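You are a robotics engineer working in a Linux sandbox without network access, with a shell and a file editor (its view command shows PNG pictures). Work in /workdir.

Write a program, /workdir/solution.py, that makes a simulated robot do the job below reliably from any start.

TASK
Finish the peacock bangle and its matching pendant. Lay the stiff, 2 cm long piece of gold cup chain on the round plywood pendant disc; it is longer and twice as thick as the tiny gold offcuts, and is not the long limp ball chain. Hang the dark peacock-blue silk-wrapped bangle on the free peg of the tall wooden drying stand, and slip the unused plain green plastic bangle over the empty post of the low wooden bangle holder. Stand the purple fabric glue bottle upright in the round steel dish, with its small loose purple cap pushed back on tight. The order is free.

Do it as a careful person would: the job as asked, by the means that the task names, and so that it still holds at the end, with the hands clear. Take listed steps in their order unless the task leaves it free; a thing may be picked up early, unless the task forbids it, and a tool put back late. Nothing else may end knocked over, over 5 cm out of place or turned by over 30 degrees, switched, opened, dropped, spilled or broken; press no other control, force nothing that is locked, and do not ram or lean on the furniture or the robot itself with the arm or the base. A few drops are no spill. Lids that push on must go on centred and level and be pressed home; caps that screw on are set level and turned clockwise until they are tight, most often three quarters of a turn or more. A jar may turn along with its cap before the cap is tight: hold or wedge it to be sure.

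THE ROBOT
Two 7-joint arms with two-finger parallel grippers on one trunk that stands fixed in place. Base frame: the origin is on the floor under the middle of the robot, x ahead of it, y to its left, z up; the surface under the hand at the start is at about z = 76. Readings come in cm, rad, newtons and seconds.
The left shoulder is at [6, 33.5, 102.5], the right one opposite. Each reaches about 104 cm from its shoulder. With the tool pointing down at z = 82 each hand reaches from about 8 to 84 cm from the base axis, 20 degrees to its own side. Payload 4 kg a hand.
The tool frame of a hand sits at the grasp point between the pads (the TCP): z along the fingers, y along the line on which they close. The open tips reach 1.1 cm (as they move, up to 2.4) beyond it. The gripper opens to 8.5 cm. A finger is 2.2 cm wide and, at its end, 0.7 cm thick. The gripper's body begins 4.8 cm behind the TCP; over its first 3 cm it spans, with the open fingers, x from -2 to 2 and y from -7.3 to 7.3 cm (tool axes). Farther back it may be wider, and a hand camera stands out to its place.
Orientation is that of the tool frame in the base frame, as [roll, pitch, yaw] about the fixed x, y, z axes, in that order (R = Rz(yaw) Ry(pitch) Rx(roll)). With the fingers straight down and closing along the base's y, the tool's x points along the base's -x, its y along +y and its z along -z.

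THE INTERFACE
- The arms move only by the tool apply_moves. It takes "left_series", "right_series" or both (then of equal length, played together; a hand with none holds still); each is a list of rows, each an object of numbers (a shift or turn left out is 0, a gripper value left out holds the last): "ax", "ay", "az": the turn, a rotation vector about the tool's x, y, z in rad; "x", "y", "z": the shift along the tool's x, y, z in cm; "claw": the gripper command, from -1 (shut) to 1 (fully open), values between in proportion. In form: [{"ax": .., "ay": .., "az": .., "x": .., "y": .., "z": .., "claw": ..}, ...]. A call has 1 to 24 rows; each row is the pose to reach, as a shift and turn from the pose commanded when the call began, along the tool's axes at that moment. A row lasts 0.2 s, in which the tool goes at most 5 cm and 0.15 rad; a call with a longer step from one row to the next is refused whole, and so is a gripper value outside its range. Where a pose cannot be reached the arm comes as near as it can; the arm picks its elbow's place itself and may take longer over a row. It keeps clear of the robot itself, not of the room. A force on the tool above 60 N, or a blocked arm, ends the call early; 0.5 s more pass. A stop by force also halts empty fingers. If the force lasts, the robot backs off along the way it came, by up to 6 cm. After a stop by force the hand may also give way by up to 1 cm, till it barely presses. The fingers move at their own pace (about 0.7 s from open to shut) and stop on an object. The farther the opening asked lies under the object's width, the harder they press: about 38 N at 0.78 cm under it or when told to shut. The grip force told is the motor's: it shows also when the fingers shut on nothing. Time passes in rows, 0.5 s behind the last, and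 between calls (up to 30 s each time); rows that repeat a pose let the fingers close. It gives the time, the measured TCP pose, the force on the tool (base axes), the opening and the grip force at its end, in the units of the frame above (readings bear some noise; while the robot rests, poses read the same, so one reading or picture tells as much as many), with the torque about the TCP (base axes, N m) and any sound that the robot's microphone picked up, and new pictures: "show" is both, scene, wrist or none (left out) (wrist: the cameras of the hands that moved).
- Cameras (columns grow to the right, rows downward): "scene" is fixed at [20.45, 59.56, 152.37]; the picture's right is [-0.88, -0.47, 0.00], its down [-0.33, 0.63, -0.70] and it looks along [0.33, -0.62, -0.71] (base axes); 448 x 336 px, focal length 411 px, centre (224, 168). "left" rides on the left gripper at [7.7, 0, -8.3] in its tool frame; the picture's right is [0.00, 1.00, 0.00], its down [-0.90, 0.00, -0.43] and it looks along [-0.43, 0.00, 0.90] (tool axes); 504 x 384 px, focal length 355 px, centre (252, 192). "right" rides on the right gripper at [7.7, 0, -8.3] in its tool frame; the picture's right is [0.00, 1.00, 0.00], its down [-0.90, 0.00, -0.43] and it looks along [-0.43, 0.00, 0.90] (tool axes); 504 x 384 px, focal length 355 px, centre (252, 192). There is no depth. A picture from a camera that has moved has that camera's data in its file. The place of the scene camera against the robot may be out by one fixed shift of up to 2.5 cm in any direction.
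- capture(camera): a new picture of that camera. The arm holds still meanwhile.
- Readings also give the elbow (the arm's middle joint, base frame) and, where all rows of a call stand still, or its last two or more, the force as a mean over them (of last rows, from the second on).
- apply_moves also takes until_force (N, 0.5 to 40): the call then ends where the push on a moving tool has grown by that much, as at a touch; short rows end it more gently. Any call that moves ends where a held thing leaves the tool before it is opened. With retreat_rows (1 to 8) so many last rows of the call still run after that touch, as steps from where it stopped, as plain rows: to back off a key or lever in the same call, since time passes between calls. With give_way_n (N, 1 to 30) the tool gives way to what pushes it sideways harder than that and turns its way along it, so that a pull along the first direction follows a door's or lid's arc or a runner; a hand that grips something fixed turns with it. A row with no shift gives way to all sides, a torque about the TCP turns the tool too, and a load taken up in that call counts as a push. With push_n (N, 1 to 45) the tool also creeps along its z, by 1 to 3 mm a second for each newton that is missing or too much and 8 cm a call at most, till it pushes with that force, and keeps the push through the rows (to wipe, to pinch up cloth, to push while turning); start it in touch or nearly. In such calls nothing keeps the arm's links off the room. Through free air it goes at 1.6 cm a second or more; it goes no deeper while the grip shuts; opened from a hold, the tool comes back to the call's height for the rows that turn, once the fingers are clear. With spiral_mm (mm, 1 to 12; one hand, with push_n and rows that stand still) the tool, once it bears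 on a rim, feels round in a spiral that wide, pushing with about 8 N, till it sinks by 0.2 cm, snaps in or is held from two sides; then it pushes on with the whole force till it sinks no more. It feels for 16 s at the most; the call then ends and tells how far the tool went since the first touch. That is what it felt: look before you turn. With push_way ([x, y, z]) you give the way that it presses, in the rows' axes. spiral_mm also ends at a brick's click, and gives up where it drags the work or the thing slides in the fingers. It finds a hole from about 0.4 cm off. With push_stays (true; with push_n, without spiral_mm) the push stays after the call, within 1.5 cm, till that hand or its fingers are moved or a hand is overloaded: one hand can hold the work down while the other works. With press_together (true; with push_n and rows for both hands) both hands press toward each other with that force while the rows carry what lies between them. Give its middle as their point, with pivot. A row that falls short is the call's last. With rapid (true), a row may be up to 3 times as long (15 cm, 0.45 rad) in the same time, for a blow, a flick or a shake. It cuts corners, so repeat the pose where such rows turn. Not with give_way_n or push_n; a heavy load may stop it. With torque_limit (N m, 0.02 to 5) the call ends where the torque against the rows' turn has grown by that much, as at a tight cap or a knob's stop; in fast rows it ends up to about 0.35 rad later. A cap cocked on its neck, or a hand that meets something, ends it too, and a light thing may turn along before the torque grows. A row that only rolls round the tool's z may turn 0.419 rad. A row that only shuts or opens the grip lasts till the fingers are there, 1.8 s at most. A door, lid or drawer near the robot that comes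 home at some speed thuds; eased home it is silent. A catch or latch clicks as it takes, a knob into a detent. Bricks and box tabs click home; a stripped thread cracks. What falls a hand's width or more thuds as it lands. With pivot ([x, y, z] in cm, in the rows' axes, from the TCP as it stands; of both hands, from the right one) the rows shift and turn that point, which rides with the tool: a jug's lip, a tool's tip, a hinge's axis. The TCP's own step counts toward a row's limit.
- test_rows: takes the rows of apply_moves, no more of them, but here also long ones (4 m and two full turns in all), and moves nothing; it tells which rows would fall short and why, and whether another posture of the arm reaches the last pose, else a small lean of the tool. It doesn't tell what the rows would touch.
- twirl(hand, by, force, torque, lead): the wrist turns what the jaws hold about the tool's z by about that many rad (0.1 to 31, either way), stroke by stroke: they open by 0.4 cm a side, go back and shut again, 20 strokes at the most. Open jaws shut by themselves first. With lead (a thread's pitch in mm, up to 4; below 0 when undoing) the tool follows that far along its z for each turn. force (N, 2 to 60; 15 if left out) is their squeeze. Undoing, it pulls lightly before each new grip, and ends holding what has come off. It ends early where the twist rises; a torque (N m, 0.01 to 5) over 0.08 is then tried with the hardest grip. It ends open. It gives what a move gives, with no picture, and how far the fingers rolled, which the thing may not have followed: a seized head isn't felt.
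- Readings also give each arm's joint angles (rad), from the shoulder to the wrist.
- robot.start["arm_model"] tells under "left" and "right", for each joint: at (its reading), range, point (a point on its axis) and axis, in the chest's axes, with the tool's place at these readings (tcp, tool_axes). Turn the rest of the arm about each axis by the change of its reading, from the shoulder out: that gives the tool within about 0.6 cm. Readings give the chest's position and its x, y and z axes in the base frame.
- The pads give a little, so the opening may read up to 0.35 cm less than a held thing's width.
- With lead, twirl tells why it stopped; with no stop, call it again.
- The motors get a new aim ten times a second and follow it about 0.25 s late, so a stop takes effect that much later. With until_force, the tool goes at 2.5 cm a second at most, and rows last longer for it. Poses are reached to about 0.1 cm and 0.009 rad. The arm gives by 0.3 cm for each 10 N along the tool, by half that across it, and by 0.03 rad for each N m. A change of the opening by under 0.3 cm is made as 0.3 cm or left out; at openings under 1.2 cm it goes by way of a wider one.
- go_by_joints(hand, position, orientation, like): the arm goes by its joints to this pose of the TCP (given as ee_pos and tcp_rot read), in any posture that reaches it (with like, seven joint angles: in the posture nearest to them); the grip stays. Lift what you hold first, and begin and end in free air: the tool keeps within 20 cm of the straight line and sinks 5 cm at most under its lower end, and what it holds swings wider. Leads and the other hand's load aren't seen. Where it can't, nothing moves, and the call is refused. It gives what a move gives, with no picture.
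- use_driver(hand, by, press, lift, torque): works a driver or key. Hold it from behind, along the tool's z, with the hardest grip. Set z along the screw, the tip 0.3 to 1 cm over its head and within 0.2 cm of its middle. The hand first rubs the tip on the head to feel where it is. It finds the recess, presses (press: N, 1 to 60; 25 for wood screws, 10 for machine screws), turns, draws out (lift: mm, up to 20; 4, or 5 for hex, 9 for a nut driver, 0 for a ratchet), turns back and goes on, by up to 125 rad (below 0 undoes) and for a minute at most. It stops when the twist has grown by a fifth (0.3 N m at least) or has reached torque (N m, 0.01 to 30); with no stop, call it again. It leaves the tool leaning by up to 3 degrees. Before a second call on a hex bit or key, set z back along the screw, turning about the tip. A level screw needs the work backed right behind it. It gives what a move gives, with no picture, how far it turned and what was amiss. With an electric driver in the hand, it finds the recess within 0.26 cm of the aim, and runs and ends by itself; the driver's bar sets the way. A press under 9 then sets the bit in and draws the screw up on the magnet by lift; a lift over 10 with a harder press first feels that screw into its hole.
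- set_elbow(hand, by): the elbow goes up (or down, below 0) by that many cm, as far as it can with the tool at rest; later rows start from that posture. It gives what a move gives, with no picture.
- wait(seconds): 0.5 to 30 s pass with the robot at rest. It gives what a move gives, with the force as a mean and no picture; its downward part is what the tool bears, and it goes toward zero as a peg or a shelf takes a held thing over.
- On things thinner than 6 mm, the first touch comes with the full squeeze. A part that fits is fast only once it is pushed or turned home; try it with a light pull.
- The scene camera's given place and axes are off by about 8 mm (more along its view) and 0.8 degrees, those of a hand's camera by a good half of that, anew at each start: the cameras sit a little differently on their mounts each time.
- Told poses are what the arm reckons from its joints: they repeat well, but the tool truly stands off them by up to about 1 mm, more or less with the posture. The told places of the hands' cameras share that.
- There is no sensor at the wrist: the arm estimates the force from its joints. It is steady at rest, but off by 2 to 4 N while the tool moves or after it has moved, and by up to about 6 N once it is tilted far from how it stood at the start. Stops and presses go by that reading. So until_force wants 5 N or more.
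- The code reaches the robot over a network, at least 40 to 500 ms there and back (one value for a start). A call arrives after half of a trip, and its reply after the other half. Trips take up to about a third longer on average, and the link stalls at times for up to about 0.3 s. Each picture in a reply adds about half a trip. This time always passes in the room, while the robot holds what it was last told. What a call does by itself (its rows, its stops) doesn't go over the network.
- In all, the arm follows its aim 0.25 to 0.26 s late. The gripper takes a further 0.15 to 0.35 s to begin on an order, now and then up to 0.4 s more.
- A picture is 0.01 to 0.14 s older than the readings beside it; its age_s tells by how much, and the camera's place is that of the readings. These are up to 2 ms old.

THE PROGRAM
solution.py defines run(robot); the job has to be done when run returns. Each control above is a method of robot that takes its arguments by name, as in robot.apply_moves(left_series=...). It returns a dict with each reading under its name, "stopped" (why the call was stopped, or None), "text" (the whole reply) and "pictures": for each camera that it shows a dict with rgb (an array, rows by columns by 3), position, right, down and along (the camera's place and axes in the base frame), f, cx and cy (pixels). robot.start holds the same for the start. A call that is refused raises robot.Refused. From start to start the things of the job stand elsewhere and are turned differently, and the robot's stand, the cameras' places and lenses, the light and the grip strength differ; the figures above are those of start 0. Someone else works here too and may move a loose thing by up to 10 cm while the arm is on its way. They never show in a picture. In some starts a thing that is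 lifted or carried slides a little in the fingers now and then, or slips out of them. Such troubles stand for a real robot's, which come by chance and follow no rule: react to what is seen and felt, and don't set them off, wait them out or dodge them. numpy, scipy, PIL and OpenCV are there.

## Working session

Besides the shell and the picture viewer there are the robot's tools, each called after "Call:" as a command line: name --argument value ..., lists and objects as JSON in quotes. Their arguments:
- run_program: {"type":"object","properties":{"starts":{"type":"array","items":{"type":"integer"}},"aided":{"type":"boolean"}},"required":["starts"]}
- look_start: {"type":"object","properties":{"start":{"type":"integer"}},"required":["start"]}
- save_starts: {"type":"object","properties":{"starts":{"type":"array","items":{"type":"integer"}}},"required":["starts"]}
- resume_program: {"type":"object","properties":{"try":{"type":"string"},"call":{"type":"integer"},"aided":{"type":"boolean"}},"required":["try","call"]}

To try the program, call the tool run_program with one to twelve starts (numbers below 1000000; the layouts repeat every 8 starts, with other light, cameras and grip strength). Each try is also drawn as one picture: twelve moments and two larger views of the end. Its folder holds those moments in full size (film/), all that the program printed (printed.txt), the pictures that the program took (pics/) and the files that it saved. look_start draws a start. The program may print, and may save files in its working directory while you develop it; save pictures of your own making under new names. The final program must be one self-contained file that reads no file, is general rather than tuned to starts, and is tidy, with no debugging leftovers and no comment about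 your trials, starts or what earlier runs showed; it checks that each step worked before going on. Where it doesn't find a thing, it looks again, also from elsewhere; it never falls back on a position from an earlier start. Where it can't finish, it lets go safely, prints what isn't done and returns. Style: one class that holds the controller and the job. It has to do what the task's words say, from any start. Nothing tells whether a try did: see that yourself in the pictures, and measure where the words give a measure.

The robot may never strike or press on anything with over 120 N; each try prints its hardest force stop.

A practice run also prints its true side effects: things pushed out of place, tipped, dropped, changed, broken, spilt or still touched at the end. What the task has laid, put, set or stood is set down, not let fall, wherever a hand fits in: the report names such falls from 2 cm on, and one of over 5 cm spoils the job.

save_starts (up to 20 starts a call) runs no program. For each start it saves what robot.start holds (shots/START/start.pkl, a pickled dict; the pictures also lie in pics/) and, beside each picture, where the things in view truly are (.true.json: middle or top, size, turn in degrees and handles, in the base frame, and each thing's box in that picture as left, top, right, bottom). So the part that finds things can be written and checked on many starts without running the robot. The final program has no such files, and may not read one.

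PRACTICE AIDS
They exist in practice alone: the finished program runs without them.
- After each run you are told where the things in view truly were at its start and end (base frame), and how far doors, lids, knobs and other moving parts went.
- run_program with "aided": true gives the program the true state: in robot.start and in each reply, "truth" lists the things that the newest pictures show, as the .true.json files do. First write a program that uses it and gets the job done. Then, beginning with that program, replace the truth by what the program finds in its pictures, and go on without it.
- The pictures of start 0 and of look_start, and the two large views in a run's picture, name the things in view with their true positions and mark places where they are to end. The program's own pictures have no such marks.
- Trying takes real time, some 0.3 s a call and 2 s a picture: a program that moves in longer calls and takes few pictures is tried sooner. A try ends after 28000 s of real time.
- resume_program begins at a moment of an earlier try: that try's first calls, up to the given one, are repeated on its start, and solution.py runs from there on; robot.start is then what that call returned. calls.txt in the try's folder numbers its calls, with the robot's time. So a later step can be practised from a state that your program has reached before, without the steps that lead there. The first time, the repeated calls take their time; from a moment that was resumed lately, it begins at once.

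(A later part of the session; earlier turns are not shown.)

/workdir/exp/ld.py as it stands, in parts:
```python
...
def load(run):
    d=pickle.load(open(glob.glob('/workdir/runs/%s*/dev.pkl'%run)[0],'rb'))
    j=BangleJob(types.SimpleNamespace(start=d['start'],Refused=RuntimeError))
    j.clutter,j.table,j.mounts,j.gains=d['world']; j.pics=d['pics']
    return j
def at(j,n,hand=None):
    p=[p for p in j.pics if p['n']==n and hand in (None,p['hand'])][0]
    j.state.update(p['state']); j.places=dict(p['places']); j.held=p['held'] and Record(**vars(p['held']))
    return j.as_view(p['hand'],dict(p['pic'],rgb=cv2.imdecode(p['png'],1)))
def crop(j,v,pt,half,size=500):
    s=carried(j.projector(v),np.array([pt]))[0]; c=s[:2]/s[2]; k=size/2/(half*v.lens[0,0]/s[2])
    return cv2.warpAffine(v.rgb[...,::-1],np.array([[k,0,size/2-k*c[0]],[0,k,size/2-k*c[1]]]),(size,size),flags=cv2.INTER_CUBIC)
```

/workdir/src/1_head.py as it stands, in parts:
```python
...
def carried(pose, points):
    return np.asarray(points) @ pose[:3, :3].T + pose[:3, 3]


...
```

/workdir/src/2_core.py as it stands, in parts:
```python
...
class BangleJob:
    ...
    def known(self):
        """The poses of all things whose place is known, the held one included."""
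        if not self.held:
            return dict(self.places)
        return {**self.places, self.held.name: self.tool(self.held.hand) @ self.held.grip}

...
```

```bash
cd /workdir; cat src/6_job.py src/dev.py
```

```text
    # --------------------------------------------------------------------------------- looking

    def face(self, hand, target, distance, wishes):
        """Point a hand's camera at a target, if it can get there. Returns whether it did."""
        tool = self.vantage(hand, target, distance, wishes)
        try:
            if tool is not None:
                self.travel(hand, tool)
        except self.robot.Refused:
            return False
        return tool is not None

    def look_round(self, target, distance, count):
        """Pictures of a point from above, slanting from several sides, by a free hand."""
        hand = OTHER[self.held.hand] if self.held else min(
            HANDS, key=lambda h: np.linalg.norm(self.arms[h].shoulder - target))
        if not self.held:
            self.park(OTHER[hand])
        self.set_opening(hand, FULL_OPENING)
        ahead = np.arctan2(*(target - self.arms[hand].shoulder)[1::-1])
        return [self.capture(hand) for side in (-1.1, 1.1, np.pi)[:count]
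                if self.face(hand, target, distance, [leaning(ahead + side, 25 * DEGREE)[:, 2]])]

    def loose_things(self):
        return [name for name in THINGS if not (self.held and name == self.held.name)
                and not (self.capped and name == 'cap')]

    def survey(self):
        """Picture the whole table, each time from other places, and find all things on it."""
        first = self.surveys == 0
        views = [self.as_view(hand, self.robot.start['pictures'][hand]) for hand in HANDS if first]
        self.surveys += 1
        for hand in HANDS:
            self.park(hand)
        for hand in HANDS:
            self.set_opening(hand, FULL_OPENING)
            for x, y, z, heading, tilt in SURVEY + self.random.uniform(-5, 5, 5) * (not first):
                axes = leaning(SIDE[hand] * heading * DEGREE, tilt * DEGREE)
                eye = [x, SIDE[hand] * y, z + self.table - TABLE_HEIGHT]
                self.travel(hand, self.within_reach(hand, frame(axes, eye - axes @ CAMERA_PLACE)))
                views.append(self.capture(hand))
            self.park(hand)
        if first:
            self.calibrate(views)
        for name in self.loose_things():
            if name not in self.places or not self.confirm(name, views):
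                self.search(name, views)
        self.map_clutter(views)

    def lose(self, name):
        """Note that a thing is no longer where it was believed to be."""
        self.last_seen[name] = carried(self.known()[name], THINGS[name].middle)
        self.places.pop(name, None)
        if self.held and self.held.name == name:
            self.held = None

    def find(self, name):
        """Look for a thing round the place where it was last, and then all over the table."""
        if name not in self.places and name in self.last_seen:
            views = self.look_round(np.append(self.last_seen[name][:2], self.table + 4), 38, 3)
            gone = [other for other in self.loose_things() if other in self.places
                    and self.is_gone(other, views)]
            for other in gone:
                self.lose(other)
            for missing in [name] + gone:
                self.search(missing, views)
        if name not in self.places and not self.held:
            self.survey()
        if name not in self.places:
            raise Setback(f'the {THINGS[name].title} is not to be found')

    def is_gone(self, name, views, visible=0.6):
        """Whether some views show a thing's place well, but not the thing."""
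        fit = self.fit(name, self.places[name], views, RESTING)
        return fit.visible > visible and fit.match < THINGS[name].least_match

    def feels_held(self):
        hand, rule = self.held.hand, HANDLING[self.held.name]
        slack = self.opening(hand) - (rule.squeeze or rule.width)
        return -min(0.9, 0.4 * rule.width) < slack < 0.6 and self.state[hand + '_grasp_force'] > 1

    def measure_grip(self, views):
        """See how the held thing sits in the fingers."""
        name, hand = self.held.name, self.held.hand
        rule, tool = HANDLING[name], self.tool(hand)
        if not self.feels_held():
            raise Setback('it is not in the fingers')
        if name == 'chain':                                  # the pads hide it
            return
        narrowed = self.opening(hand) / rule.width if rule.squeeze else 1
        squashed = np.diag([2 - narrowed, narrowed, 1, 1])
        fit = self.fit(name, tool @ self.held.grip @ squashed, views, IN_HAND, tool[:3, :3])
        if fit.match > 0.3:
            self.held.grip = np.linalg.inv(tool) @ fit.pose @ np.linalg.inv(squashed)

    # ----------------------------------------------------------------------------------- steps

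    def pick(self, name, plan):
        """Take a thing, making sure by eye that it is there, first from afar and then close by."""
        hand, rule = plan.hand, HANDLING[name]
        in_thing = np.linalg.inv(self.places[name]) @ plan.grasp

        def seen_grasp(most):
            before = self.places[name] @ in_thing
            if not self.confirm(name, [self.capture(hand)]):
                self.lose(name)
                raise Setback('it is not where it was')
            if apart(before, self.places[name] @ in_thing)[0] > most:
                raise Setback('it has moved')
            return self.places[name] @ in_thing

        self.park(OTHER[hand])
        self.set_opening(hand, rule.opening)
        self.travel(hand, drawn_back(plan.grasp, STAND_OFF))
        grasp = seen_grasp(1.0)
        self.way_out = hand, [self.tool(hand)]
        self.move(hand, [drawn_back(grasp, 5)])
        if self.feel(hand, grasp, force=10, stride=0.5) > 0.4:
            self.failed.append(plan)
            raise Setback('the fingers met something')
        self.move(hand, [seen_grasp(0.6)])
        if name == 'chain':                                  # it is pinched right on its ground
            self.feel(hand, shifted(self.tool(hand), -UP), stride=0.2)
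        self.set_opening(hand, rule.squeeze)
        self.held = Record(name=name, hand=hand, grip=self.grip_of(name, self.tool(hand)))
        del self.places[name]
        if not self.feels_held():
            self.failed.append(plan)
            self.release()
            self.lose(name)
            raise Setback('the fingers did not close on it')
        self.way_out = None

    def lift(self):
        name, hand = self.held.name, self.held.hand
        if name == 'green' and len(self.threads):
            self.shed_threads()
        self.move(hand, [self.within_reach(hand, shifted(self.tool(hand), 4 * UP), 72.9)], stride=1.5)
        self.measure_grip([] if name == 'chain' else [self.capture(hand)])

    def shed_threads(self):
        """Tip the bangle just over its place, so that the threads on it slide off and stay there."""
        hand, spot = self.held.hand, self.threads.mean(axis=0)
        level, points = self.tool(hand), self.obstacles()
        outward = (spot - self.known()['green'][:3, 3]) * [1, 1, 0]
        hinge = np.cross(UP, outward / np.linalg.norm(outward))
        stations = []
        for angle in np.arange(0, 66, 13) * DEGREE:
            rotation = turn(hinge * angle)
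            tipped = frame(rotation, spot - rotation @ spot + 1.5 * UP) @ level
            tool = self.cheapest(hand, [(rise, shifted(tipped, rise * UP)) for rise in range(5)],
                                 lambda pose: self.crowding(hand, pose, hand_boxes(7), points)).tool
            if tool is None:
                break
            stations.append(tool)
        if stations:
            self.move(hand, stations, stride=1)
            self.call('wait', seconds=2)
            self.capture(hand)
            self.move(hand, stations[::-1], stride=1)

    def watch(self, target):
        """Bring the free hand to where it sees a point from beside the holding one."""
        hand = OTHER[self.held.hand]
        across = np.cross(self.tool(self.held.hand)[:3, 2] + 0.01 * AHEAD, UP)
        across *= 0.87 / np.linalg.norm(across)
        self.set_opening(hand, FULL_OPENING)
        self.face(hand, target, 22, [across - 0.5 * UP, -across - 0.5 * UP])

    def eyes(self, name):
        """Pictures of the held thing; where it takes care, the free hand watches too."""
        hands = HANDS if name in WATCHED else [self.held.hand]
        return [self.capture(hand) for hand in hands]

    def line_up(self, name):
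        """Bring the held thing to the start of its run-up. Returns the tool's pose at the goal."""
        hand, destination = self.held.hand, DESTINATIONS[name]
        in_sight = False
        for _ in range(8):
            self.find(destination)
            goal = self.goal(name)
            tool = self.best_placing(name, hand, self.held.grip, goal, self.obstacles(),
                                     self.tool(hand) if in_sight else None).tool
            if tool is None:
                self.set_aside()
                raise Setback('it cannot be put in its place with this grip')
            start = shifted(tool, goal.stations[0])
            distance, angle = apart(self.tool(hand), start)
            if in_sight and distance < goal.above[2] + 3 and angle < 0.4:
                over = shifted(start, max(0, self.tool(hand)[2, 3] - start[2, 3]) * UP)
                self.move(hand, [over, start])
                if distance < HANDLING[name].play and angle < 0.15:
                    return tool
            else:
                self.park(OTHER[hand])
                self.travel(hand, shifted(start, goal.above))
                if name in WATCHED:
                    self.watch(carried(self.known()[name], THINGS[name].middle) + goal.way)
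            views = self.eyes(name)
            self.measure_grip(views)
            in_sight = self.confirm(destination, views)
            if not in_sight:
                self.lose(destination)
        raise Setback('it could not be lined up')

    def bring_in(self, name, tool, goal):
        """Move the held thing along its run-up until it rests."""
        hand = self.held.hand
        near = shifted(tool, goal.stations[-1])
        self.way_out = hand, [near, self.tool(hand)]
        if self.feel(hand, near, force=8, stride=0.5) > 0.4:
            self.way_out = hand, self.way_out[1][1:]
            raise Setback('it met something on its way in')
        beyond = 0 if name in BANGLES else 0.6               # a bangle gives way and is not felt
        if self.feel(hand, shifted(tool, beyond * goal.way), stride=0.2) > 1.2:
            raise Setback('it met something short of its place')

    def press_cap(self):
        """Push the cap down the nozzle bit by bit, keeping it in line, until it has snapped on."""
        hand, way, snaps = self.held.hand, self.goal('cap').way, self.snaps
        start, pushed, drift = self.tool(hand)[:3, 3], np.zeros(3), np.zeros(3)
        for _ in range(14):
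            step = 0.2 * way - drift + (drift @ way) * way
            self.follow(hand, [shifted(self.tool(hand), step)])
            pushed, drift = pushed + step, self.tool(hand)[:3, 3] - start
            force = -way @ self.state[hand + '_ft_force']
            if force > (15 if self.snaps > snaps else 25):
                break
        self.follow(hand, [shifted(self.tool(hand), drift - pushed)])       # the wrist unbends
        self.capped = self.snaps > snaps
        if not self.capped:
            raise Setback('it did not snap on')

    def release(self):
        """Let go and draw the hand back."""
        name, hand = self.held.name, self.held.hand
        self.places[name] = self.known()[name]
        self.held = None
        self.set_opening(hand, HANDLING[name].opening)
        self.way_out = hand, [self.within_reach(hand, drawn_back(self.tool(hand), STAND_OFF), 72.9)]
        self.move(*self.way_out, stride=2)
        self.way_out = None

    def put(self, name):
        """Put the held thing in its place, let go and see where it has ended."""
        hand, destination = self.held.hand, DESTINATIONS[name]
        self.bring_in(name, self.line_up(name), self.goal(name))
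        views = self.eyes(name)
        if not self.confirm(destination, views) and self.is_gone(destination, views, 0.15):
            self.lose(destination)
            raise Setback(f'the {THINGS[destination].title} has gone')
        self.measure_grip(views)
        if name == 'cap':
            self.press_cap()
        elif not self.at_goal(name):
            raise Setback('it is not over its place')
        self.release()
        self.call('wait', seconds=1)
        views = [self.capture(h) for h in (HANDS if name in WATCHED else [hand])]
        there = self.confirm(name, views, RESTING if name == 'chain' else LOOSE)
        if name == 'cap':
            self.capped = there and self.at_goal(name)
        if not there or self.capped and name == 'cap':
            self.lose(name)

    def set_aside(self):
        """Set the held thing down on a free spot of the table."""
        name, hand = self.held.name, self.held.hand
        goal = self.free_spot(name)
        tool = self.best_placing(name, hand, self.held.grip, goal, self.obstacles()).tool
        if tool is None:
            raise Setback('there is no place to set it down')
        self.park(OTHER[hand])
        self.travel(hand, shifted(tool, goal.stations[0]))
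        self.feel(hand, shifted(tool, -0.6 * UP))
        self.release()

    def recover(self):
        """Back off after a setback, and find out whether the load is still in the fingers."""
        self.call('wait', seconds=1)
        if self.held and not self.feels_held():
            self.lose(self.held.name)
        if self.way_out:
            (hand, stations), self.way_out = self.way_out, None
            self.follow(hand, stations, stride=1.5)

    def is_done(self, name):
        return self.capped if name == 'cap' else name in self.places and self.at_goal(name)

    def advance(self, name):
        """Take a thing from wherever it is to its place, or first to where that is possible."""
        if not self.held:
            self.find(DESTINATIONS[name])
            self.find(name)
            if self.is_done(name):
                return
            plan = self.plan(name, self.goal(name))
            direct = plan is not None
            plan = plan or self.plan(name, self.free_spot(name))
            if plan is None:
                self.lose(name)
                raise Setback('no hand can get at it')
            self.pick(name, plan)
            self.lift()
            if not direct:
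                self.set_aside()
                return
        self.put(name)

    def persist(self, title, step, tries, enough=lambda: False):
        """Run a step until it has had enough tries or reached its end, backing off after setbacks."""
        for _ in range(tries):
            if enough():
                return
            try:
                step()
            except (Setback, self.robot.Refused) as trouble:
                print(f'{title}: {trouble}')
                try:
                    self.recover()
                except (Setback, self.robot.Refused) as trouble:
                    print(f'backing off: {trouble}')

    def work(self):
        self.persist('survey', self.survey, 3, lambda: self.places)
        for _ in range(3):
            for name in DESTINATIONS:
                if name != 'cap' or self.is_done('bottle'):
                    self.persist(THINGS[name].title, lambda: self.advance(name), 5,
                                 lambda: self.is_done(name))
                self.persist('setting down', self.set_aside, 2, lambda: not self.held)
            if all(map(self.is_done, DESTINATIONS)):
                break
        for hand in HANDS:
            self.persist('parking', lambda: self.park(hand), 2)
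        undone = [THINGS[name].title for name in DESTINATIONS if not self.is_done(name)]
        print('Not done: ' + ', '.join(undone) if undone else 'The job is done.')


def run(robot):
    BangleJob(robot).work()


# ------------------------------------------------------------------ development wrapper (not shipped)
import pickle, time, traceback, os


class Dev(BangleJob):
    def __init__(self, robot):
        self.out = open('log.txt', 'w', buffering=1); self.n = 0; self.nfit = 0; self.depth = 0; self.quiet = 0; self.pics = []
        os.makedirs('fits', exist_ok=True)
        super().__init__(robot)

    def note(self, *a):
        print('%3d %5.0f' % (self.n, self.state.get('time_s', 0)), *a, file=self.out)

    def call(self, control, **kw):
        self.n += 1
        try:
            r = super().call(control, **kw)
        except self.robot.Refused as e:
            self.note('REFUSED', control, e); raise
        h = 'left' if 'left_series' in kw else 'right' if 'right_series' in kw else kw.get('hand')
        txt = [l for l in r['text'].split('\n') if any(k in l for k in ('heard', 'reach', 'short', 'stop', 'block', 'left the', 'slip'))]
        if control == 'test_rows':
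            if 'fall short' in r['text']: self.note('TEST', h, r['text'][:330].replace('\n', ' '))
        elif h:
            T = self.tool(h); z = T[:3, 2]; rows = kw.get(h + '_series', [])
            opts = {k: v for k, v in kw.items() if k in ('until_force', 'push_n')}
            self.note('  .' if control == 'apply_moves' else control, h[0], len(rows), opts or '', T[:3, 3].round(2), 'hd%.0f t%.0f%s' % (np.degrees(np.arctan2(z[1], z[0])), np.degrees(np.arccos(-z[2])), 'f' * int(T[2, 0] < -0.02)),
                      'w%.2f g%.1f' % (self.state[h + '_opening'], self.state[h + '_grasp_force']), 'F', np.round(self.state[h + '_ft_force']).astype(int), 'q', np.round(self.state[h + '_joint angles'], 1), 'e%.0f' % self.state[h + '_elbow'][2], 'STOP ' + str(r['stopped']) if r['stopped'] else '', ' | '.join(t for t in txt if 'stop' not in t)[:200])
        elif txt: self.note(control, txt)
        return r

    def as_view(self, hand, picture):
        v = super().as_view(hand, picture); v.n = self.n
        self.pics.append(dict(n=self.n, hand=hand, pic={k: a for k, a in picture.items() if k != 'rgb'}, png=cv2.imencode('.png', picture['rgb'])[1],
                              state={k: a for k, a in self.state.items() if k not in ('pictures', 'text', 'arm_model', 'truth')}, places=dict(self.places), held=self.held and Record(**vars(self.held))))
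        return v

    def search(self, name, views):
        self.quiet += 1; ok = super().search(name, views); self.quiet -= 1
        if ok:
            f = self.fit(name, self.places[name], views, (0,) * 6)
        else: self.note('SEARCH', name, 'not found')
        return ok

    def fit(self, name, pose, views, spread, axes=np.eye(3)):
        f = super().fit(name, pose, views, spread, axes)
        if not self.quiet:
            m = THINGS[name].middle; d = (carried(f.pose, m) - carried(pose, m)) @ axes
            ang = np.degrees(np.arccos(np.clip(f.pose[:3, 2] @ pose[:3, 2] / np.linalg.norm(pose[:3, 2]) / np.linalg.norm(f.pose[:3, 2]), -1, 1)))
            self.note('FIT', name, 'hand' if spread is IN_HAND else '', carried(f.pose, m).round(2), 'ax', f.pose[:3, 2 if THINGS[name].round_when_upright else 0].round(2), 'd', d.round(2), '%.0fdeg m%.2f v%.2f c%.2f' % (ang, f.match, f.visible, f.cluttered))
            if len(views) <= 3:
                for v in views:
                    im = v.rgb[..., ::-1].copy()
                    for P, col in ((pose, (0, 0, 255)), (f.pose, (0, 255, 255))):
                        c = self.cover(v, [carried(P, p) for _, p in THINGS[name].parts]).astype(np.uint8)
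                        cv2.drawContours(im, cv2.findContours(c, cv2.RETR_LIST, cv2.CHAIN_APPROX_NONE)[0], -1, col, 1)
                    cv2.imwrite('fits/%03d_%s_%s.jpg' % (v.n, name, v.hand[0]), im)
        return f

    def calibrate(self, views):
        super().calibrate(views); self.note('CAL table %.2f' % self.table)

    def plan(self, name, goal):
        p = super().plan(name, goal); self.note('PLAN', name, p and (p.hand, round(p.cost, 1))); return p

    def recover(self):
        self.note('SETBACK', traceback.format_exc().strip().split('\n')[-1]); super().recover()


for _m in ('pick', 'lift', 'put', 'release', 'set_aside', 'survey', 'look_round', 'bring_in', 'inspect', 'shed_threads', 'press_cap'):
    def _wrap(self, *a, _m=_m, **k):
        self.note('==', _m, a[0] if a and isinstance(a[0], str) else ''); return getattr(BangleJob, _m)(self, *a, **k)
    if hasattr(BangleJob, _m): setattr(Dev, _m, _wrap)


def run(robot):
    np.set_printoptions(precision=2, suppress=True, linewidth=200)
    job = Dev(robot)
    try:
        job.work()
    finally:
        job.note('END cpu %.0f' % time.process_time())
        pickle.dump(dict(pics=job.pics, start=robot.start, world=(job.clutter, job.table, job.mounts, job.gains)), open('dev.pkl', 'wb'))
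```

```bash
cd /workdir; ls runs/ | tail; ls runs/013_start10; cat tools/lg.sh; cat exp/ld.py; V=1 tools/lg.sh 013_start10 | grep -n -A22 "pick green" | cut -c1-200
```

```text
009_start3
009_start4
009_start5
009_start8
010_start8
011_start8
012_start8
013_start10
013_start12
013_start9
calls.txt
dev.pkl
film
film.png
fits
log.txt
pics
printed.txt
solution.py
#!/bin/bash
# lg.sh RUN [from [to]] : condensed log ; V=1 shows moves too
f=$(ls -d /workdir/runs/$1*/ | head -1)log.txt
awk -v a=${2:-0} -v b=${3:-99999} -v V=${V:-0} '$1>=a && $1<=b && (V==1 || $3!="." || /STOP|heard|short/)' $f | sed 's/np.float64//; s/<run_path>.//; s/stopped in row \([0-9]*\) ([a-z]* hand): the force on the tool changed by as much as was asked.*/r\1 touch/; s/  */ /g; s/\[ /[/g; s/ \]/]/g' | cut -c1-${W:-170}
from off import *
def load(run):
    d=pickle.load(open(glob.glob('/workdir/runs/%s*/dev.pkl'%run)[0],'rb'))
    j=BangleJob(types.SimpleNamespace(start=d['start'],Refused=RuntimeError))
    j.clutter,j.table,j.mounts,j.gains=d['world']; j.pics=d['pics']
    return j
def at(j,n,hand=None):
    p=[p for p in j.pics if p['n']==n and hand in (None,p['hand'])][0]
    j.state.update(p['state']); j.places=dict(p['places']); j.held=p['held'] and Record(**vars(p['held']))
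    return j.as_view(p['hand'],dict(p['pic'],rgb=cv2.imdecode(p['png'],1)))
def crop(j,v,pt,half,size=500):
    s=carried(j.projector(v),np.array([pt]))[0]; c=s[:2]/s[2]; k=size/2/(half*v.lens[0,0]/s[2])
    return cv2.warpAffine(v.rgb[...,::-1],np.array([[k,0,size/2-k*c[0]],[0,k,size/2-k*c[1]]]),(size,size),flags=cv2.INTER_CUBIC)
140:160 252 == pick green
141-162 262 . l 21 [64.11 29.79 111.88] hd-45 t43 w8.53 g0.1 F [-1 0 2] q [0.3 0.4 0.9 1.5 -1.1 1.3 1.] e141 
142-163 266 . l 15 [41.99 55.99 112.03] hd31 t20 w8.53 g0.0 F [-1 -1 2] q [0.7 -0. 1.3 1.7 0. 1.1 0.1] e145 
143-164 267 . r 1 [87.75 -13.29 97.17] hd14 t54 w8.37 g0.1 F [2 0 0] q [0.1 0.9 -0.3 1.2 -2.4 -0.2 2.5] e130 
144-166 271 . r 12 [73.55 -4.08 97.19] hd-15 t35 w8.37 g0.0 F [1 2 0] q [0.6 0.8 -0. 1.1 -2.6 -0.9 2.] e132 
145-167 273 . r 6 [73.69 -4.04 85.57] hd-15 t35 w8.37 g0.1 F [0 -1 0] q [0.6 0.9 0. 1.2 -2.5 -0.7 1.8] e128 
146-168 273 FIT green [78.68 -5.37 76.45] ax [0. 0. 1.] d [-0.01 0.05 0.] 0deg m0.92 v1.00 c0.00
147-169 274 . r 4 [75.88 -4.69 82.34] hd-15 t35 w8.37 g0.1 F [1 0 0] q [0.6 1. 0. 1.1 -2.5 -0.7 1.8] e125 
148-170 277 . r 12 {'until_force': 10} [78.61 -5.35 78.23] hd-15 t35 w8.37 g0.1 F [0 2 0] q [0.5 1.1 0. 1. -2.5 -0.6 1.9] e121 
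149-171 277 FIT green [78.64 -5.37 76.45] ax [0. 0. 1.] d [-0.04 0. 0.] 0deg m0.83 v0.95 c0.00
150-172 279 . r 3 [78.52 -5.34 78.27] hd-15 t35 w8.37 g0.0 F [0 1 0] q [0.5 1.1 0. 1. -2.5 -0.6 1.9] e121 
151-173 280 . r 1 [78.57 -5.29 78.25] hd-15 t35 w6.83 g31.8 F [0 0 -1] q [0.6 1.1 0.1 1. -2.5 -0.6 1.9] e121 
152-173 280 == lift 
153-173 280 == shed_threads 
154-174 284 . r 12 [76.56 -4.68 82.56] hd-17 t87 w6.83 g31.7 F [3 -1 -3] q [1.3 1.7 1.3 1.4 -2.3 -0.4 0.6] e95 
155-177 289 . r 11 [78.56 -5.2 79.78] hd-15 t35 w6.83 g31.2 F [1 0 -1] q [0.5 1.1 0. 1. -2.5 -0.7 1.9] e122 
156-178 291 . r 5 [78.56 -5.28 83.71] hd-15 t35 w6.83 g31.5 F [1 1 -2] q [0.5 1. -0. 1. -2.5 -0.7 1.9] e124 
157-179 291 FIT green hand [78.74 -5.29 82.17] ax [-0. -0.01 1.] d [0.22 -0.03 -0.16] 0deg m0.79 v0.91 c0.01
158-179 291 == put green
159-181 297 . r 21 [56.34 25.35 95.36] hd52 t42 w6.83 g31.8 F [1 -1 1] q [0.6 0.8 -0.5 1.3 -2.5 -0.4 2.6] e132 
160-182 298 . r 5 [52.25 30.61 95.29] hd59 t47 w6.83 g31.4 F [-3 0 -1] q [0.7 0.8 -0.5 1.3 -2.3 -0.3 2.6] e131 
161-183 300 . r 4 [52.22 30.54 89.37] hd60 t47 w6.83 g32.0 F [-2 0 2] q [0.7 0.9 -0.3 1.4 -2.3 -0.1 2.6] e130 
162-184 300 FIT green hand [52.42 30.94 87.93] ax [-0.12 -0.21 0.97] d [-0.01 0. -0.05] 2deg m0.63 v0.89 c0.01
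```

```bash
cd /workdir; cat exp/off.py | head -40; cat > exp/w1.py <<'E'
from ld import *
import sys
rows=[]
for run in ('013_start9','013_start10','013_start12'):
    j=load(run)
    ns=[p['n'] for p in j.pics if (p['held'] and p['held'].name=='green')]
    print(run,ns)
    n0=ns[0]
    prev=[p['n'] for p in j.pics if p['n']<n0][-2:]
    row=[]
    for n in prev+ns[:3]:
        v=at(j,n); row.append(cv2.resize(v.rgb[...,::-1],None,fx=0.8,fy=0.8))
    rows.append(np.hstack(row))
cv2.imwrite('/workdir/view/a.png',np.vstack(rows))
E
cd exp; python3 w1.py
```

```text
"""offline harness: build a BangleJob from a logged run"""
import sys,pickle,time,glob,numpy as np,cv2,types
np.set_printoptions(precision=2,suppress=True,linewidth=170)
import os
src=''.join(open(f).read() for f in sorted(glob.glob('/workdir/src/[0-9]*.py')))
open('/workdir/exp/_sol.py','w').write(src)
sys.path.insert(0,'/workdir/exp')
from _sol import *
import _sol as S
def job_from(path):
    L=pickle.load(open(path,'rb')); j=BangleJob(types.SimpleNamespace(start=L['start']))
    V=[j.as_view(h,L['start']['pictures'][h]) for h in HANDS]
    return j,V+more(j,path)
def more(j,path):
    V=[]
    for d in pickle.load(open(path,'rb'))['log']:
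        if d['cam']=='scene' or d['tag']: continue
        j.state.update({k:v for k,v in d.items() if k not in('pic','cam','tag')}); V.append(j.as_view(d['cam'],d['pic'])); V[-1].state=dict(j.state)
    return V
def overlay(j,v,parts,im=None,col=(0,255,255)):
    im=v.rgb[...,::-1].copy() if im is None else im
    m=j.cover(v,parts).astype(np.uint8); cs,_=cv2.findContours(m,cv2.RETR_LIST,cv2.CHAIN_APPROX_NONE); cv2.drawContours(im,cs,-1,col,1); return im
def sheet(ims,cols,out='/workdir/view/a.png',scale=1):
    ims=list(ims)+[np.zeros_like(ims[0])]*(-len(ims)%cols)
    im=np.vstack([np.hstack(ims[i:i+cols]) for i in range(0,len(ims),cols)])
    cv2.imwrite(out,cv2.resize(im,None,fx=scale,fy=scale,interpolation=cv2.INTER_AREA))
013_start9 [245, 248, 253, 257]
013_start10 [176, 179, 184, 188]
013_start12 [302, 305, 310, 314]
```

View /workdir/view/a.png

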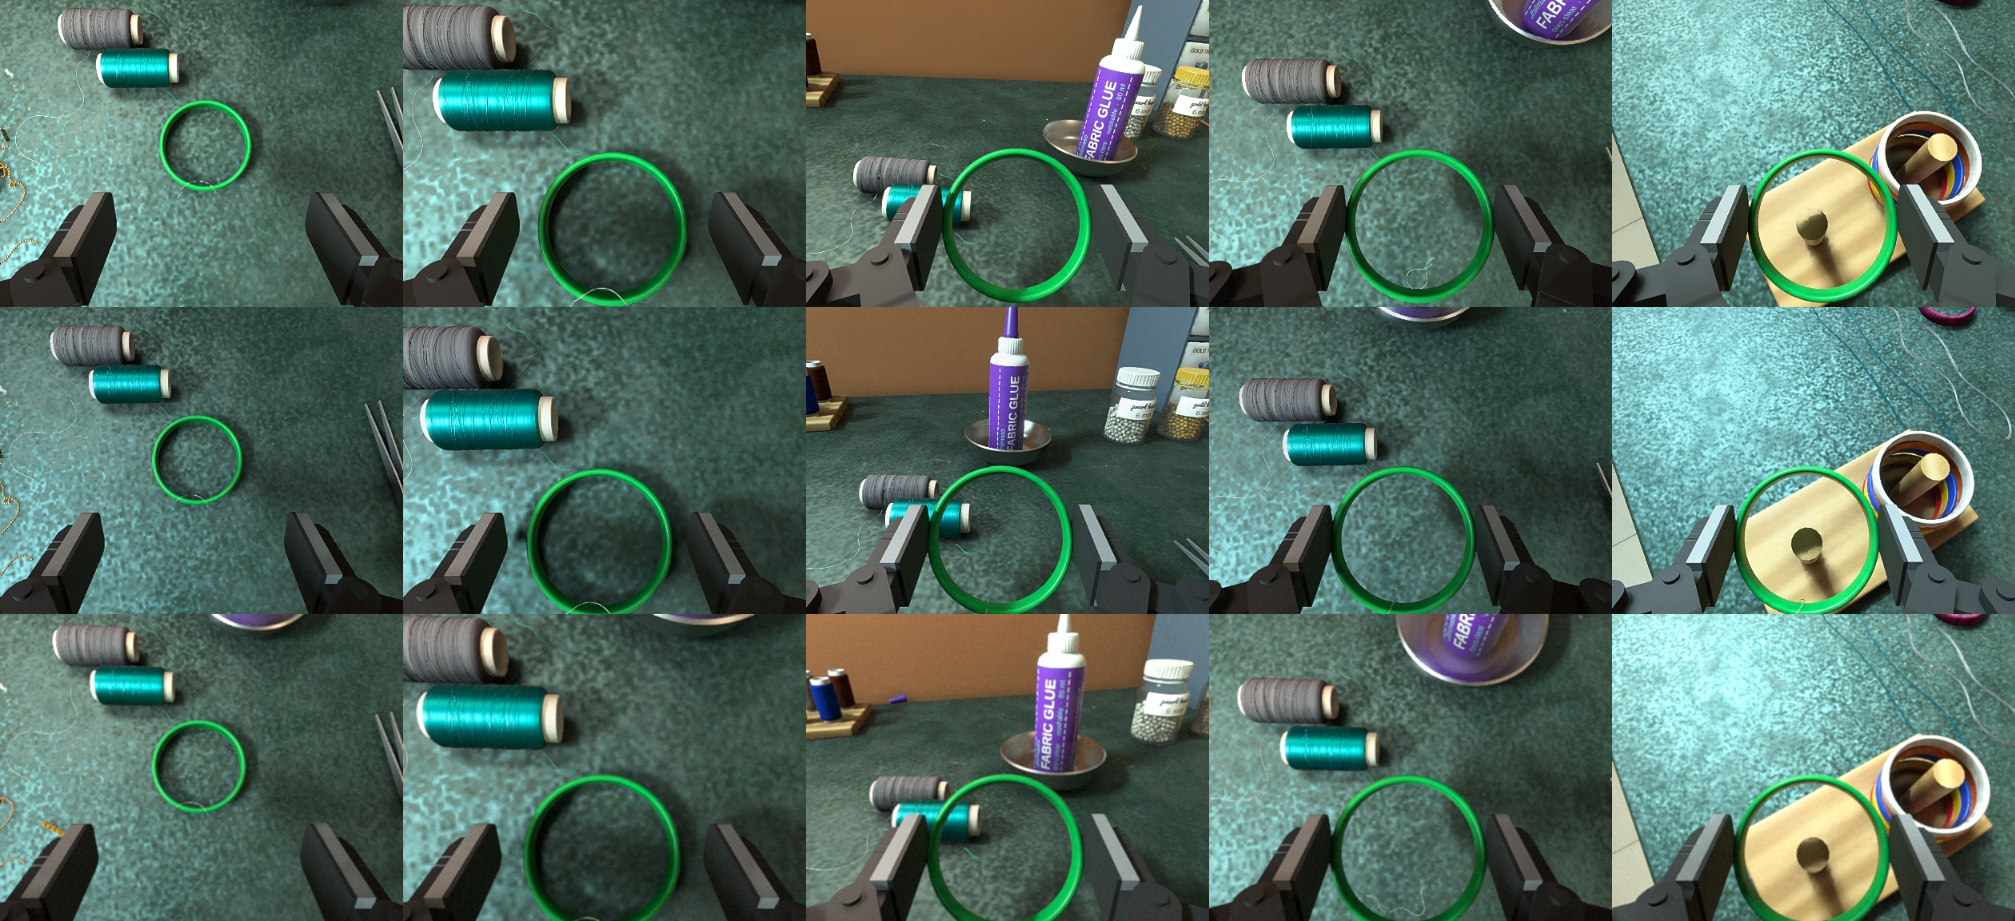

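```bash
cd /workdir; cat > exp/w1.py <<'E'
from ld import *
import sys
rows=[]
for run in ('013_start9','013_start10','013_start12'):
    j=load(run)
    ns=[p['n'] for p in j.pics if (p['held'] and p['held'].name=='green')]
    n0=ns[0]
    prev=[p['n'] for p in j.pics if p['n']<n0][-2:]
    row=[]
    for i,n in enumerate(prev+ns[:4]):
        v=at(j,n); im=v.rgb[...,::-1]
        im=im[170:254,192:312] if i==0 else im[300:384,192:312]
        im=np.clip((im/255.)**0.7*300,0,255).astype(np.uint8)
        row.append(cv2.resize(im,None,fx=2.7,fy=2.7,interpolation=cv2.INTER_CUBIC))
    rows.append(np.hstack(row))
cv2.imwrite('/workdir/view/a.png',np.vstack(rows))
E
cd exp; python3 w1.py; ls ../shots | head; python3 - <<'E'
import json,glob
f=sorted(glob.glob('/workdir/shots/*/pics/*scene*.true.json'))[0]
d=json.load(open(f)); print(f, type(d))
it=d if isinstance(d,list) else d.get('things',d)
for t in it: print(t if isinstance(t,str) else t.get('name'), end='; ')
E
```

```text
0
1
10
11
12
13
14
15
16
17
/workdir/shots/0/pics/000_scene.true.json <class 'dict'>
gold cup chain; plywood pendant disc; peacock silk bangle; drying peg; plastic bangle; front bangle post; fabric glue bottle; steel dish; beaded silk bangle; beaded silk bangle; beaded silk bangle; plastic bangle; plastic bangle; drying stand; plastic bangle; plastic bangle; 
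```

View /workdir/view/a.png

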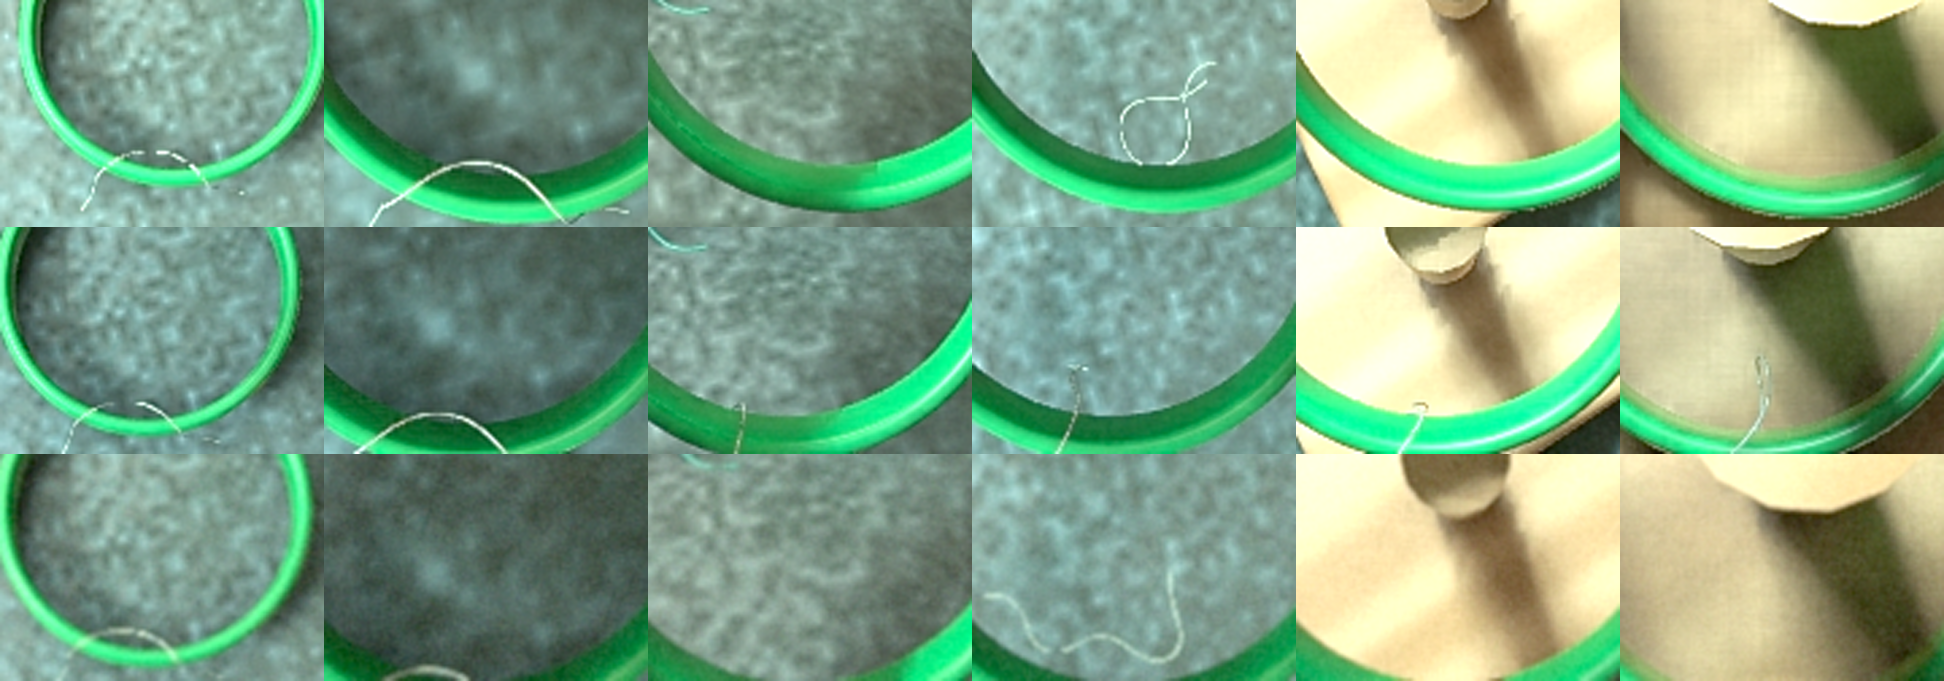

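```bash
cd /workdir; for r in 9 10 12; do echo "--- $r"; tools/lg.sh 013_start$r | awk '/pick cap/{f=1} f{print; n++} n>22{exit}' | cut -c1-150; done
cat > exp/c1.py <<'E'
from ld import *
rows=[]
for run in ('013_start9','013_start10','013_start12'):
    j=load(run)
    ps=[(p['n'],p['hand']) for p in j.pics if (p['held'] and p['held'].name=='cap')]
    prev=[(p['n'],p['hand']) for p in j.pics if p['n']<ps[0][0]][-1:]
    row=[]
    for n,h in prev+ps[:3]:
        v=at(j,n,h); P=j.known()['cap']
        im=crop(j,v,carried(P,[0,0,1]),4.5,440)
        cv2.putText(im,'%d %s'%(n,h),(5,20),0,0.6,(0,255,255),1)
        row.append(im)
    rows.append(np.hstack(row))
cv2.imwrite('/workdir/view/a.png',np.vstack(rows))
E
cd exp; python3 c1.py
```

```text
--- 9
102 160 == pick cap
110 181 FIT cap [51.95 5.88 77.66] ax [0. 0. 1.] d [-0.18 0.03 0.] 0deg m0.88 v1.00 c0.00
113 186 FIT cap [51.98 5.85 77.66] ax [0. 0. 1.] d [0.03 -0.03 0.] 0deg m0.89 v1.00 c0.01
115 188 == lift 
117 190 FIT cap hand [51.99 5.81 82.01] ax [-0.07 -0.02 1.] d [0.26 0.02 -0.16] 4deg m0.72 v0.80 c0.00
117 190 == put cap
120 198 set_elbow r 0 [86.65 -13.47 98.66] hd15 t51 w1.12 g43.1 F [2 0 1] q [0.1 0.8 -0.3 1.2 -2.6 -0.3 2.8] e131 
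128 211 FIT cap hand [87.65 -13.21 94.11] ax [-0.18 -0.05 0.98] d [-0.26 -0. -0.1] 10deg m0.70 v0.43 c0.27
128 211 FIT bottle [87.86 -13.24 84.16] ax [0. 0. 1.] d [-0.04 -0.13 0.] 0deg m0.96 v0.45 c0.25
131 213 FIT cap hand [87.86 -13.23 94.25] ax [-0.01 -0.01 1.] d [0.01 0.01 -0.05] 0deg m0.69 v0.43 c0.24
131 213 FIT bottle [87.87 -13.19 84.16] ax [0. 0. 1.] d [0.02 0.05 0.] 0deg m0.94 v0.44 c0.25
132 215 == bring_in cap
134 219 . r 11 {'until_force': 5} [87.28 -13.29 93.03] hd15 t40 w1.08 g43.1 F [1 0 2] q [0. 1. -0.5 1. -2.4 -0.6 2.8] e125 STOP r6 touch
134 219 SETBACK Setback: it met something short of its place
136 222 == put cap
149 245 FIT cap hand [87.88 -13.23 94.14] ax [-0. -0. 1.] d [-0.07 0.01 0.06] 0deg m0.71 v0.44 c0.25
149 245 FIT bottle [87.12 -13.32 84.16] ax [0. 0. 1.] d [-0.76 -0.13 0.] 0deg m0.97 v0.44 c0.25
152 247 FIT cap hand [87.08 -13.26 94.16] ax [-0. 0. 1.] d [-0.01 0.01 0.] 0deg m0.72 v0.44 c0.18
152 247 FIT bottle [87.12 -13.4 84.16] ax [0. 0. 1.] d [0.01 -0.08 0.] 0deg m0.94 v0.44 c0.25
155 249 FIT cap hand [87.13 -13.45 94.31] ax [-0.01 0. 1.] d [0.03 -0. 0.01] 0deg m0.74 v0.45 c0.18
155 249 FIT bottle [87.11 -13.31 84.16] ax [0. 0. 1.] d [-0.01 0.1 0.] 0deg m0.95 v0.44 c0.26
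156 251 == bring_in cap
158 255 . r 11 {'until_force': 5} [86.55 -13.42 93.09] hd15 t40 w1.08 g42.8 F [1 -1 1] q [0. 1. -0.6 1. -2.4 -0.6 2.7] e126 STOP r5 touch
--- 10
112 179 == pick cap
120 196 FIT cap [57.11 1.04 77.35] ax [0. 0. 1.] d [0.05 0.01 0.] 0deg m0.88 v1.00 c0.00
123 200 FIT cap [57.07 0.99 77.35] ax [0. 0. 1.] d [-0.04 -0.05 0.] 0deg m0.89 v1.00 c0.00
125 203 == lift 
127 205 FIT cap hand [57.05 0.97 81.4] ax [-0.06 -0.02 1.] d [0.07 -0.01 -0.01] 4deg m0.88 v0.84 c0.00
127 205 == put cap
130 213 set_elbow r 0 [94.75 -11.32 98.68] hd15 t52 w1.16 g31.5 F [2 0 -2] q [0.1 1.1 -0.4 0.7 -2.6 -0.5 2.9] e123 
138 225 FIT cap hand [95.78 -11.03 93.89] ax [0.04 0. 1.] d [-0.08 0. -0.03] 2deg m0.75 v0.46 c0.07
138 225 FIT bottle [95.92 -11.1 83.85] ax [0. 0. 1.] d [0.04 -0.1 0.] 0deg m0.96 v0.42 c0.02
139 227 == bring_in cap
141 232 . r 11 {'until_force': 5} [94.71 -11.42 92.12] hd15 t54 w1.16 g31.7 F [0 0 1] q [0.1 1.1 -0.4 0.9 -2.4 -0.3 2.7] e121 STOP r9 touch
143 232 FIT bottle [95.9 -11.07 83.85] ax [0. 0. 1.] d [-0.03 0.03 0.] 0deg m0.95 v0.36 c0.02
143 232 FIT cap hand [95.94 -11.08 90.51] ax [-0.04 -0.01 1.] d [0.14 -0.01 -0.08] 2deg m0.87 v0.41 c0.00
143 232 == press_cap 
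149 240 . r 3 [94.72 -11.45 91.94] hd14 t54 w1.16 g31.8 F [-1 0 10] q [0.1 1.1 -0.3 0.9 -2.4 -0.3 2.6] e121 heard: snap
155 247 == release 
160 252 FIT cap [95.9 -10.99 90.21] ax [-0.03 0.02 1.] d [-0.09 0.11 -0.14] 2deg m0.84 v0.56 c0.06
160 252 PLAN green ('right', (0.9))
160 252 == pick green
168 273 FIT green [78.68 -5.37 76.45] ax [0. 0. 1.] d [-0.01 0.05 0.] 0deg m0.92 v1.00 c0.00
171 277 FIT green [78.64 -5.37 76.45] ax [0. 0. 1.] d [-0.04 0. 0.] 0deg m0.83 v0.95 c0.00
173 280 == lift 
173 280 == shed_threads 
--- 12
111 178 == pick cap
118 198 set_elbow l 0 [44.47 9.5 88.36] hd-73 t55 w2.96 g0.1 F [2 -1 1] q [-0.2 0.6 -0.3 2.3 1.5 -0.8 -0.2] e136 
120 200 FIT cap [47.09 1.02 77.63] ax [0. 0. 1.] d [0.17 -0. 0.] 0deg m0.97 v1.00 c0.09
123 205 FIT cap [47.13 1. 77.63] ax [0. 0. 1.] d [0.04 -0.03 0.] 0deg m0.94 v1.00 c0.36
125 208 == lift 
127 209 FIT cap hand [47.32 0.41 80.93] ax [-0.07 0.23 0.97] d [-0.24 0. 0.9] 14deg m0.43 v0.82 c0.15
127 209 == put cap
137 228 FIT cap hand [80.58 -12.1 95.14] ax [-0.27 0.15 0.95] d [-0.33 -0.04 -1.5] 17deg m0.64 v0.51 c0.02
137 228 FIT bottle [81.55 -12.78 84.13] ax [0. 0. 1.] d [-0.09 -0.07 0.] 0deg m0.60 v0.43 c0.00
137 228 == set_aside 
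144 248 . l 21 {'until_force': 5} [52.4 -0.18 79.95] hd-31 t24 w1.12 g27.9 F [3 -1 2] q [1. 0.8 0.6 1.9 2. -0.4 -2.2] e132 STOP r18 touch
144 248 == release 
146 251 SETBACK Setback: it cannot be put in its place with this grip
147 253 PLAN cap ('right', (0.5))
147 253 == pick cap
151 263 set_elbow l 0 [42.02 55.94 112.19] hd29 t20 w3.01 g0.2 F [2 -1 1] q [1. 0.1 1.7 1.7 2.9 -1.1 -2.9] e144 
156 273 FIT cap [51.94 -0.49 78.08] ax [-0. 0. 1.] d [-0.11 -0.53 0.] 0deg m0.68 v1.00 c0.10
159 277 FIT cap [52.22 -0.47 78.08] ax [-0. 0. 1.] d [0.28 0.02 0.] 0deg m0.68 v1.00 c0.14
161 280 == release 
163 284 SETBACK Setback: the fingers did not close on it
164 285 == look_round 
172 302 set_elbow r 0 [52.24 -14.03 104.55] hd90 t40 w8.51 g0.0 F [-2 -1 2] q [-0.3 0.5 -0.3 1.6 -0.6 1.2 1.8] e140 
176 307 FIT bottle [81.55 -12.78 84.13] ax [0. 0. 1.] d [0. 0. 0.] 0deg m0.00 v0.00 c0.00
```

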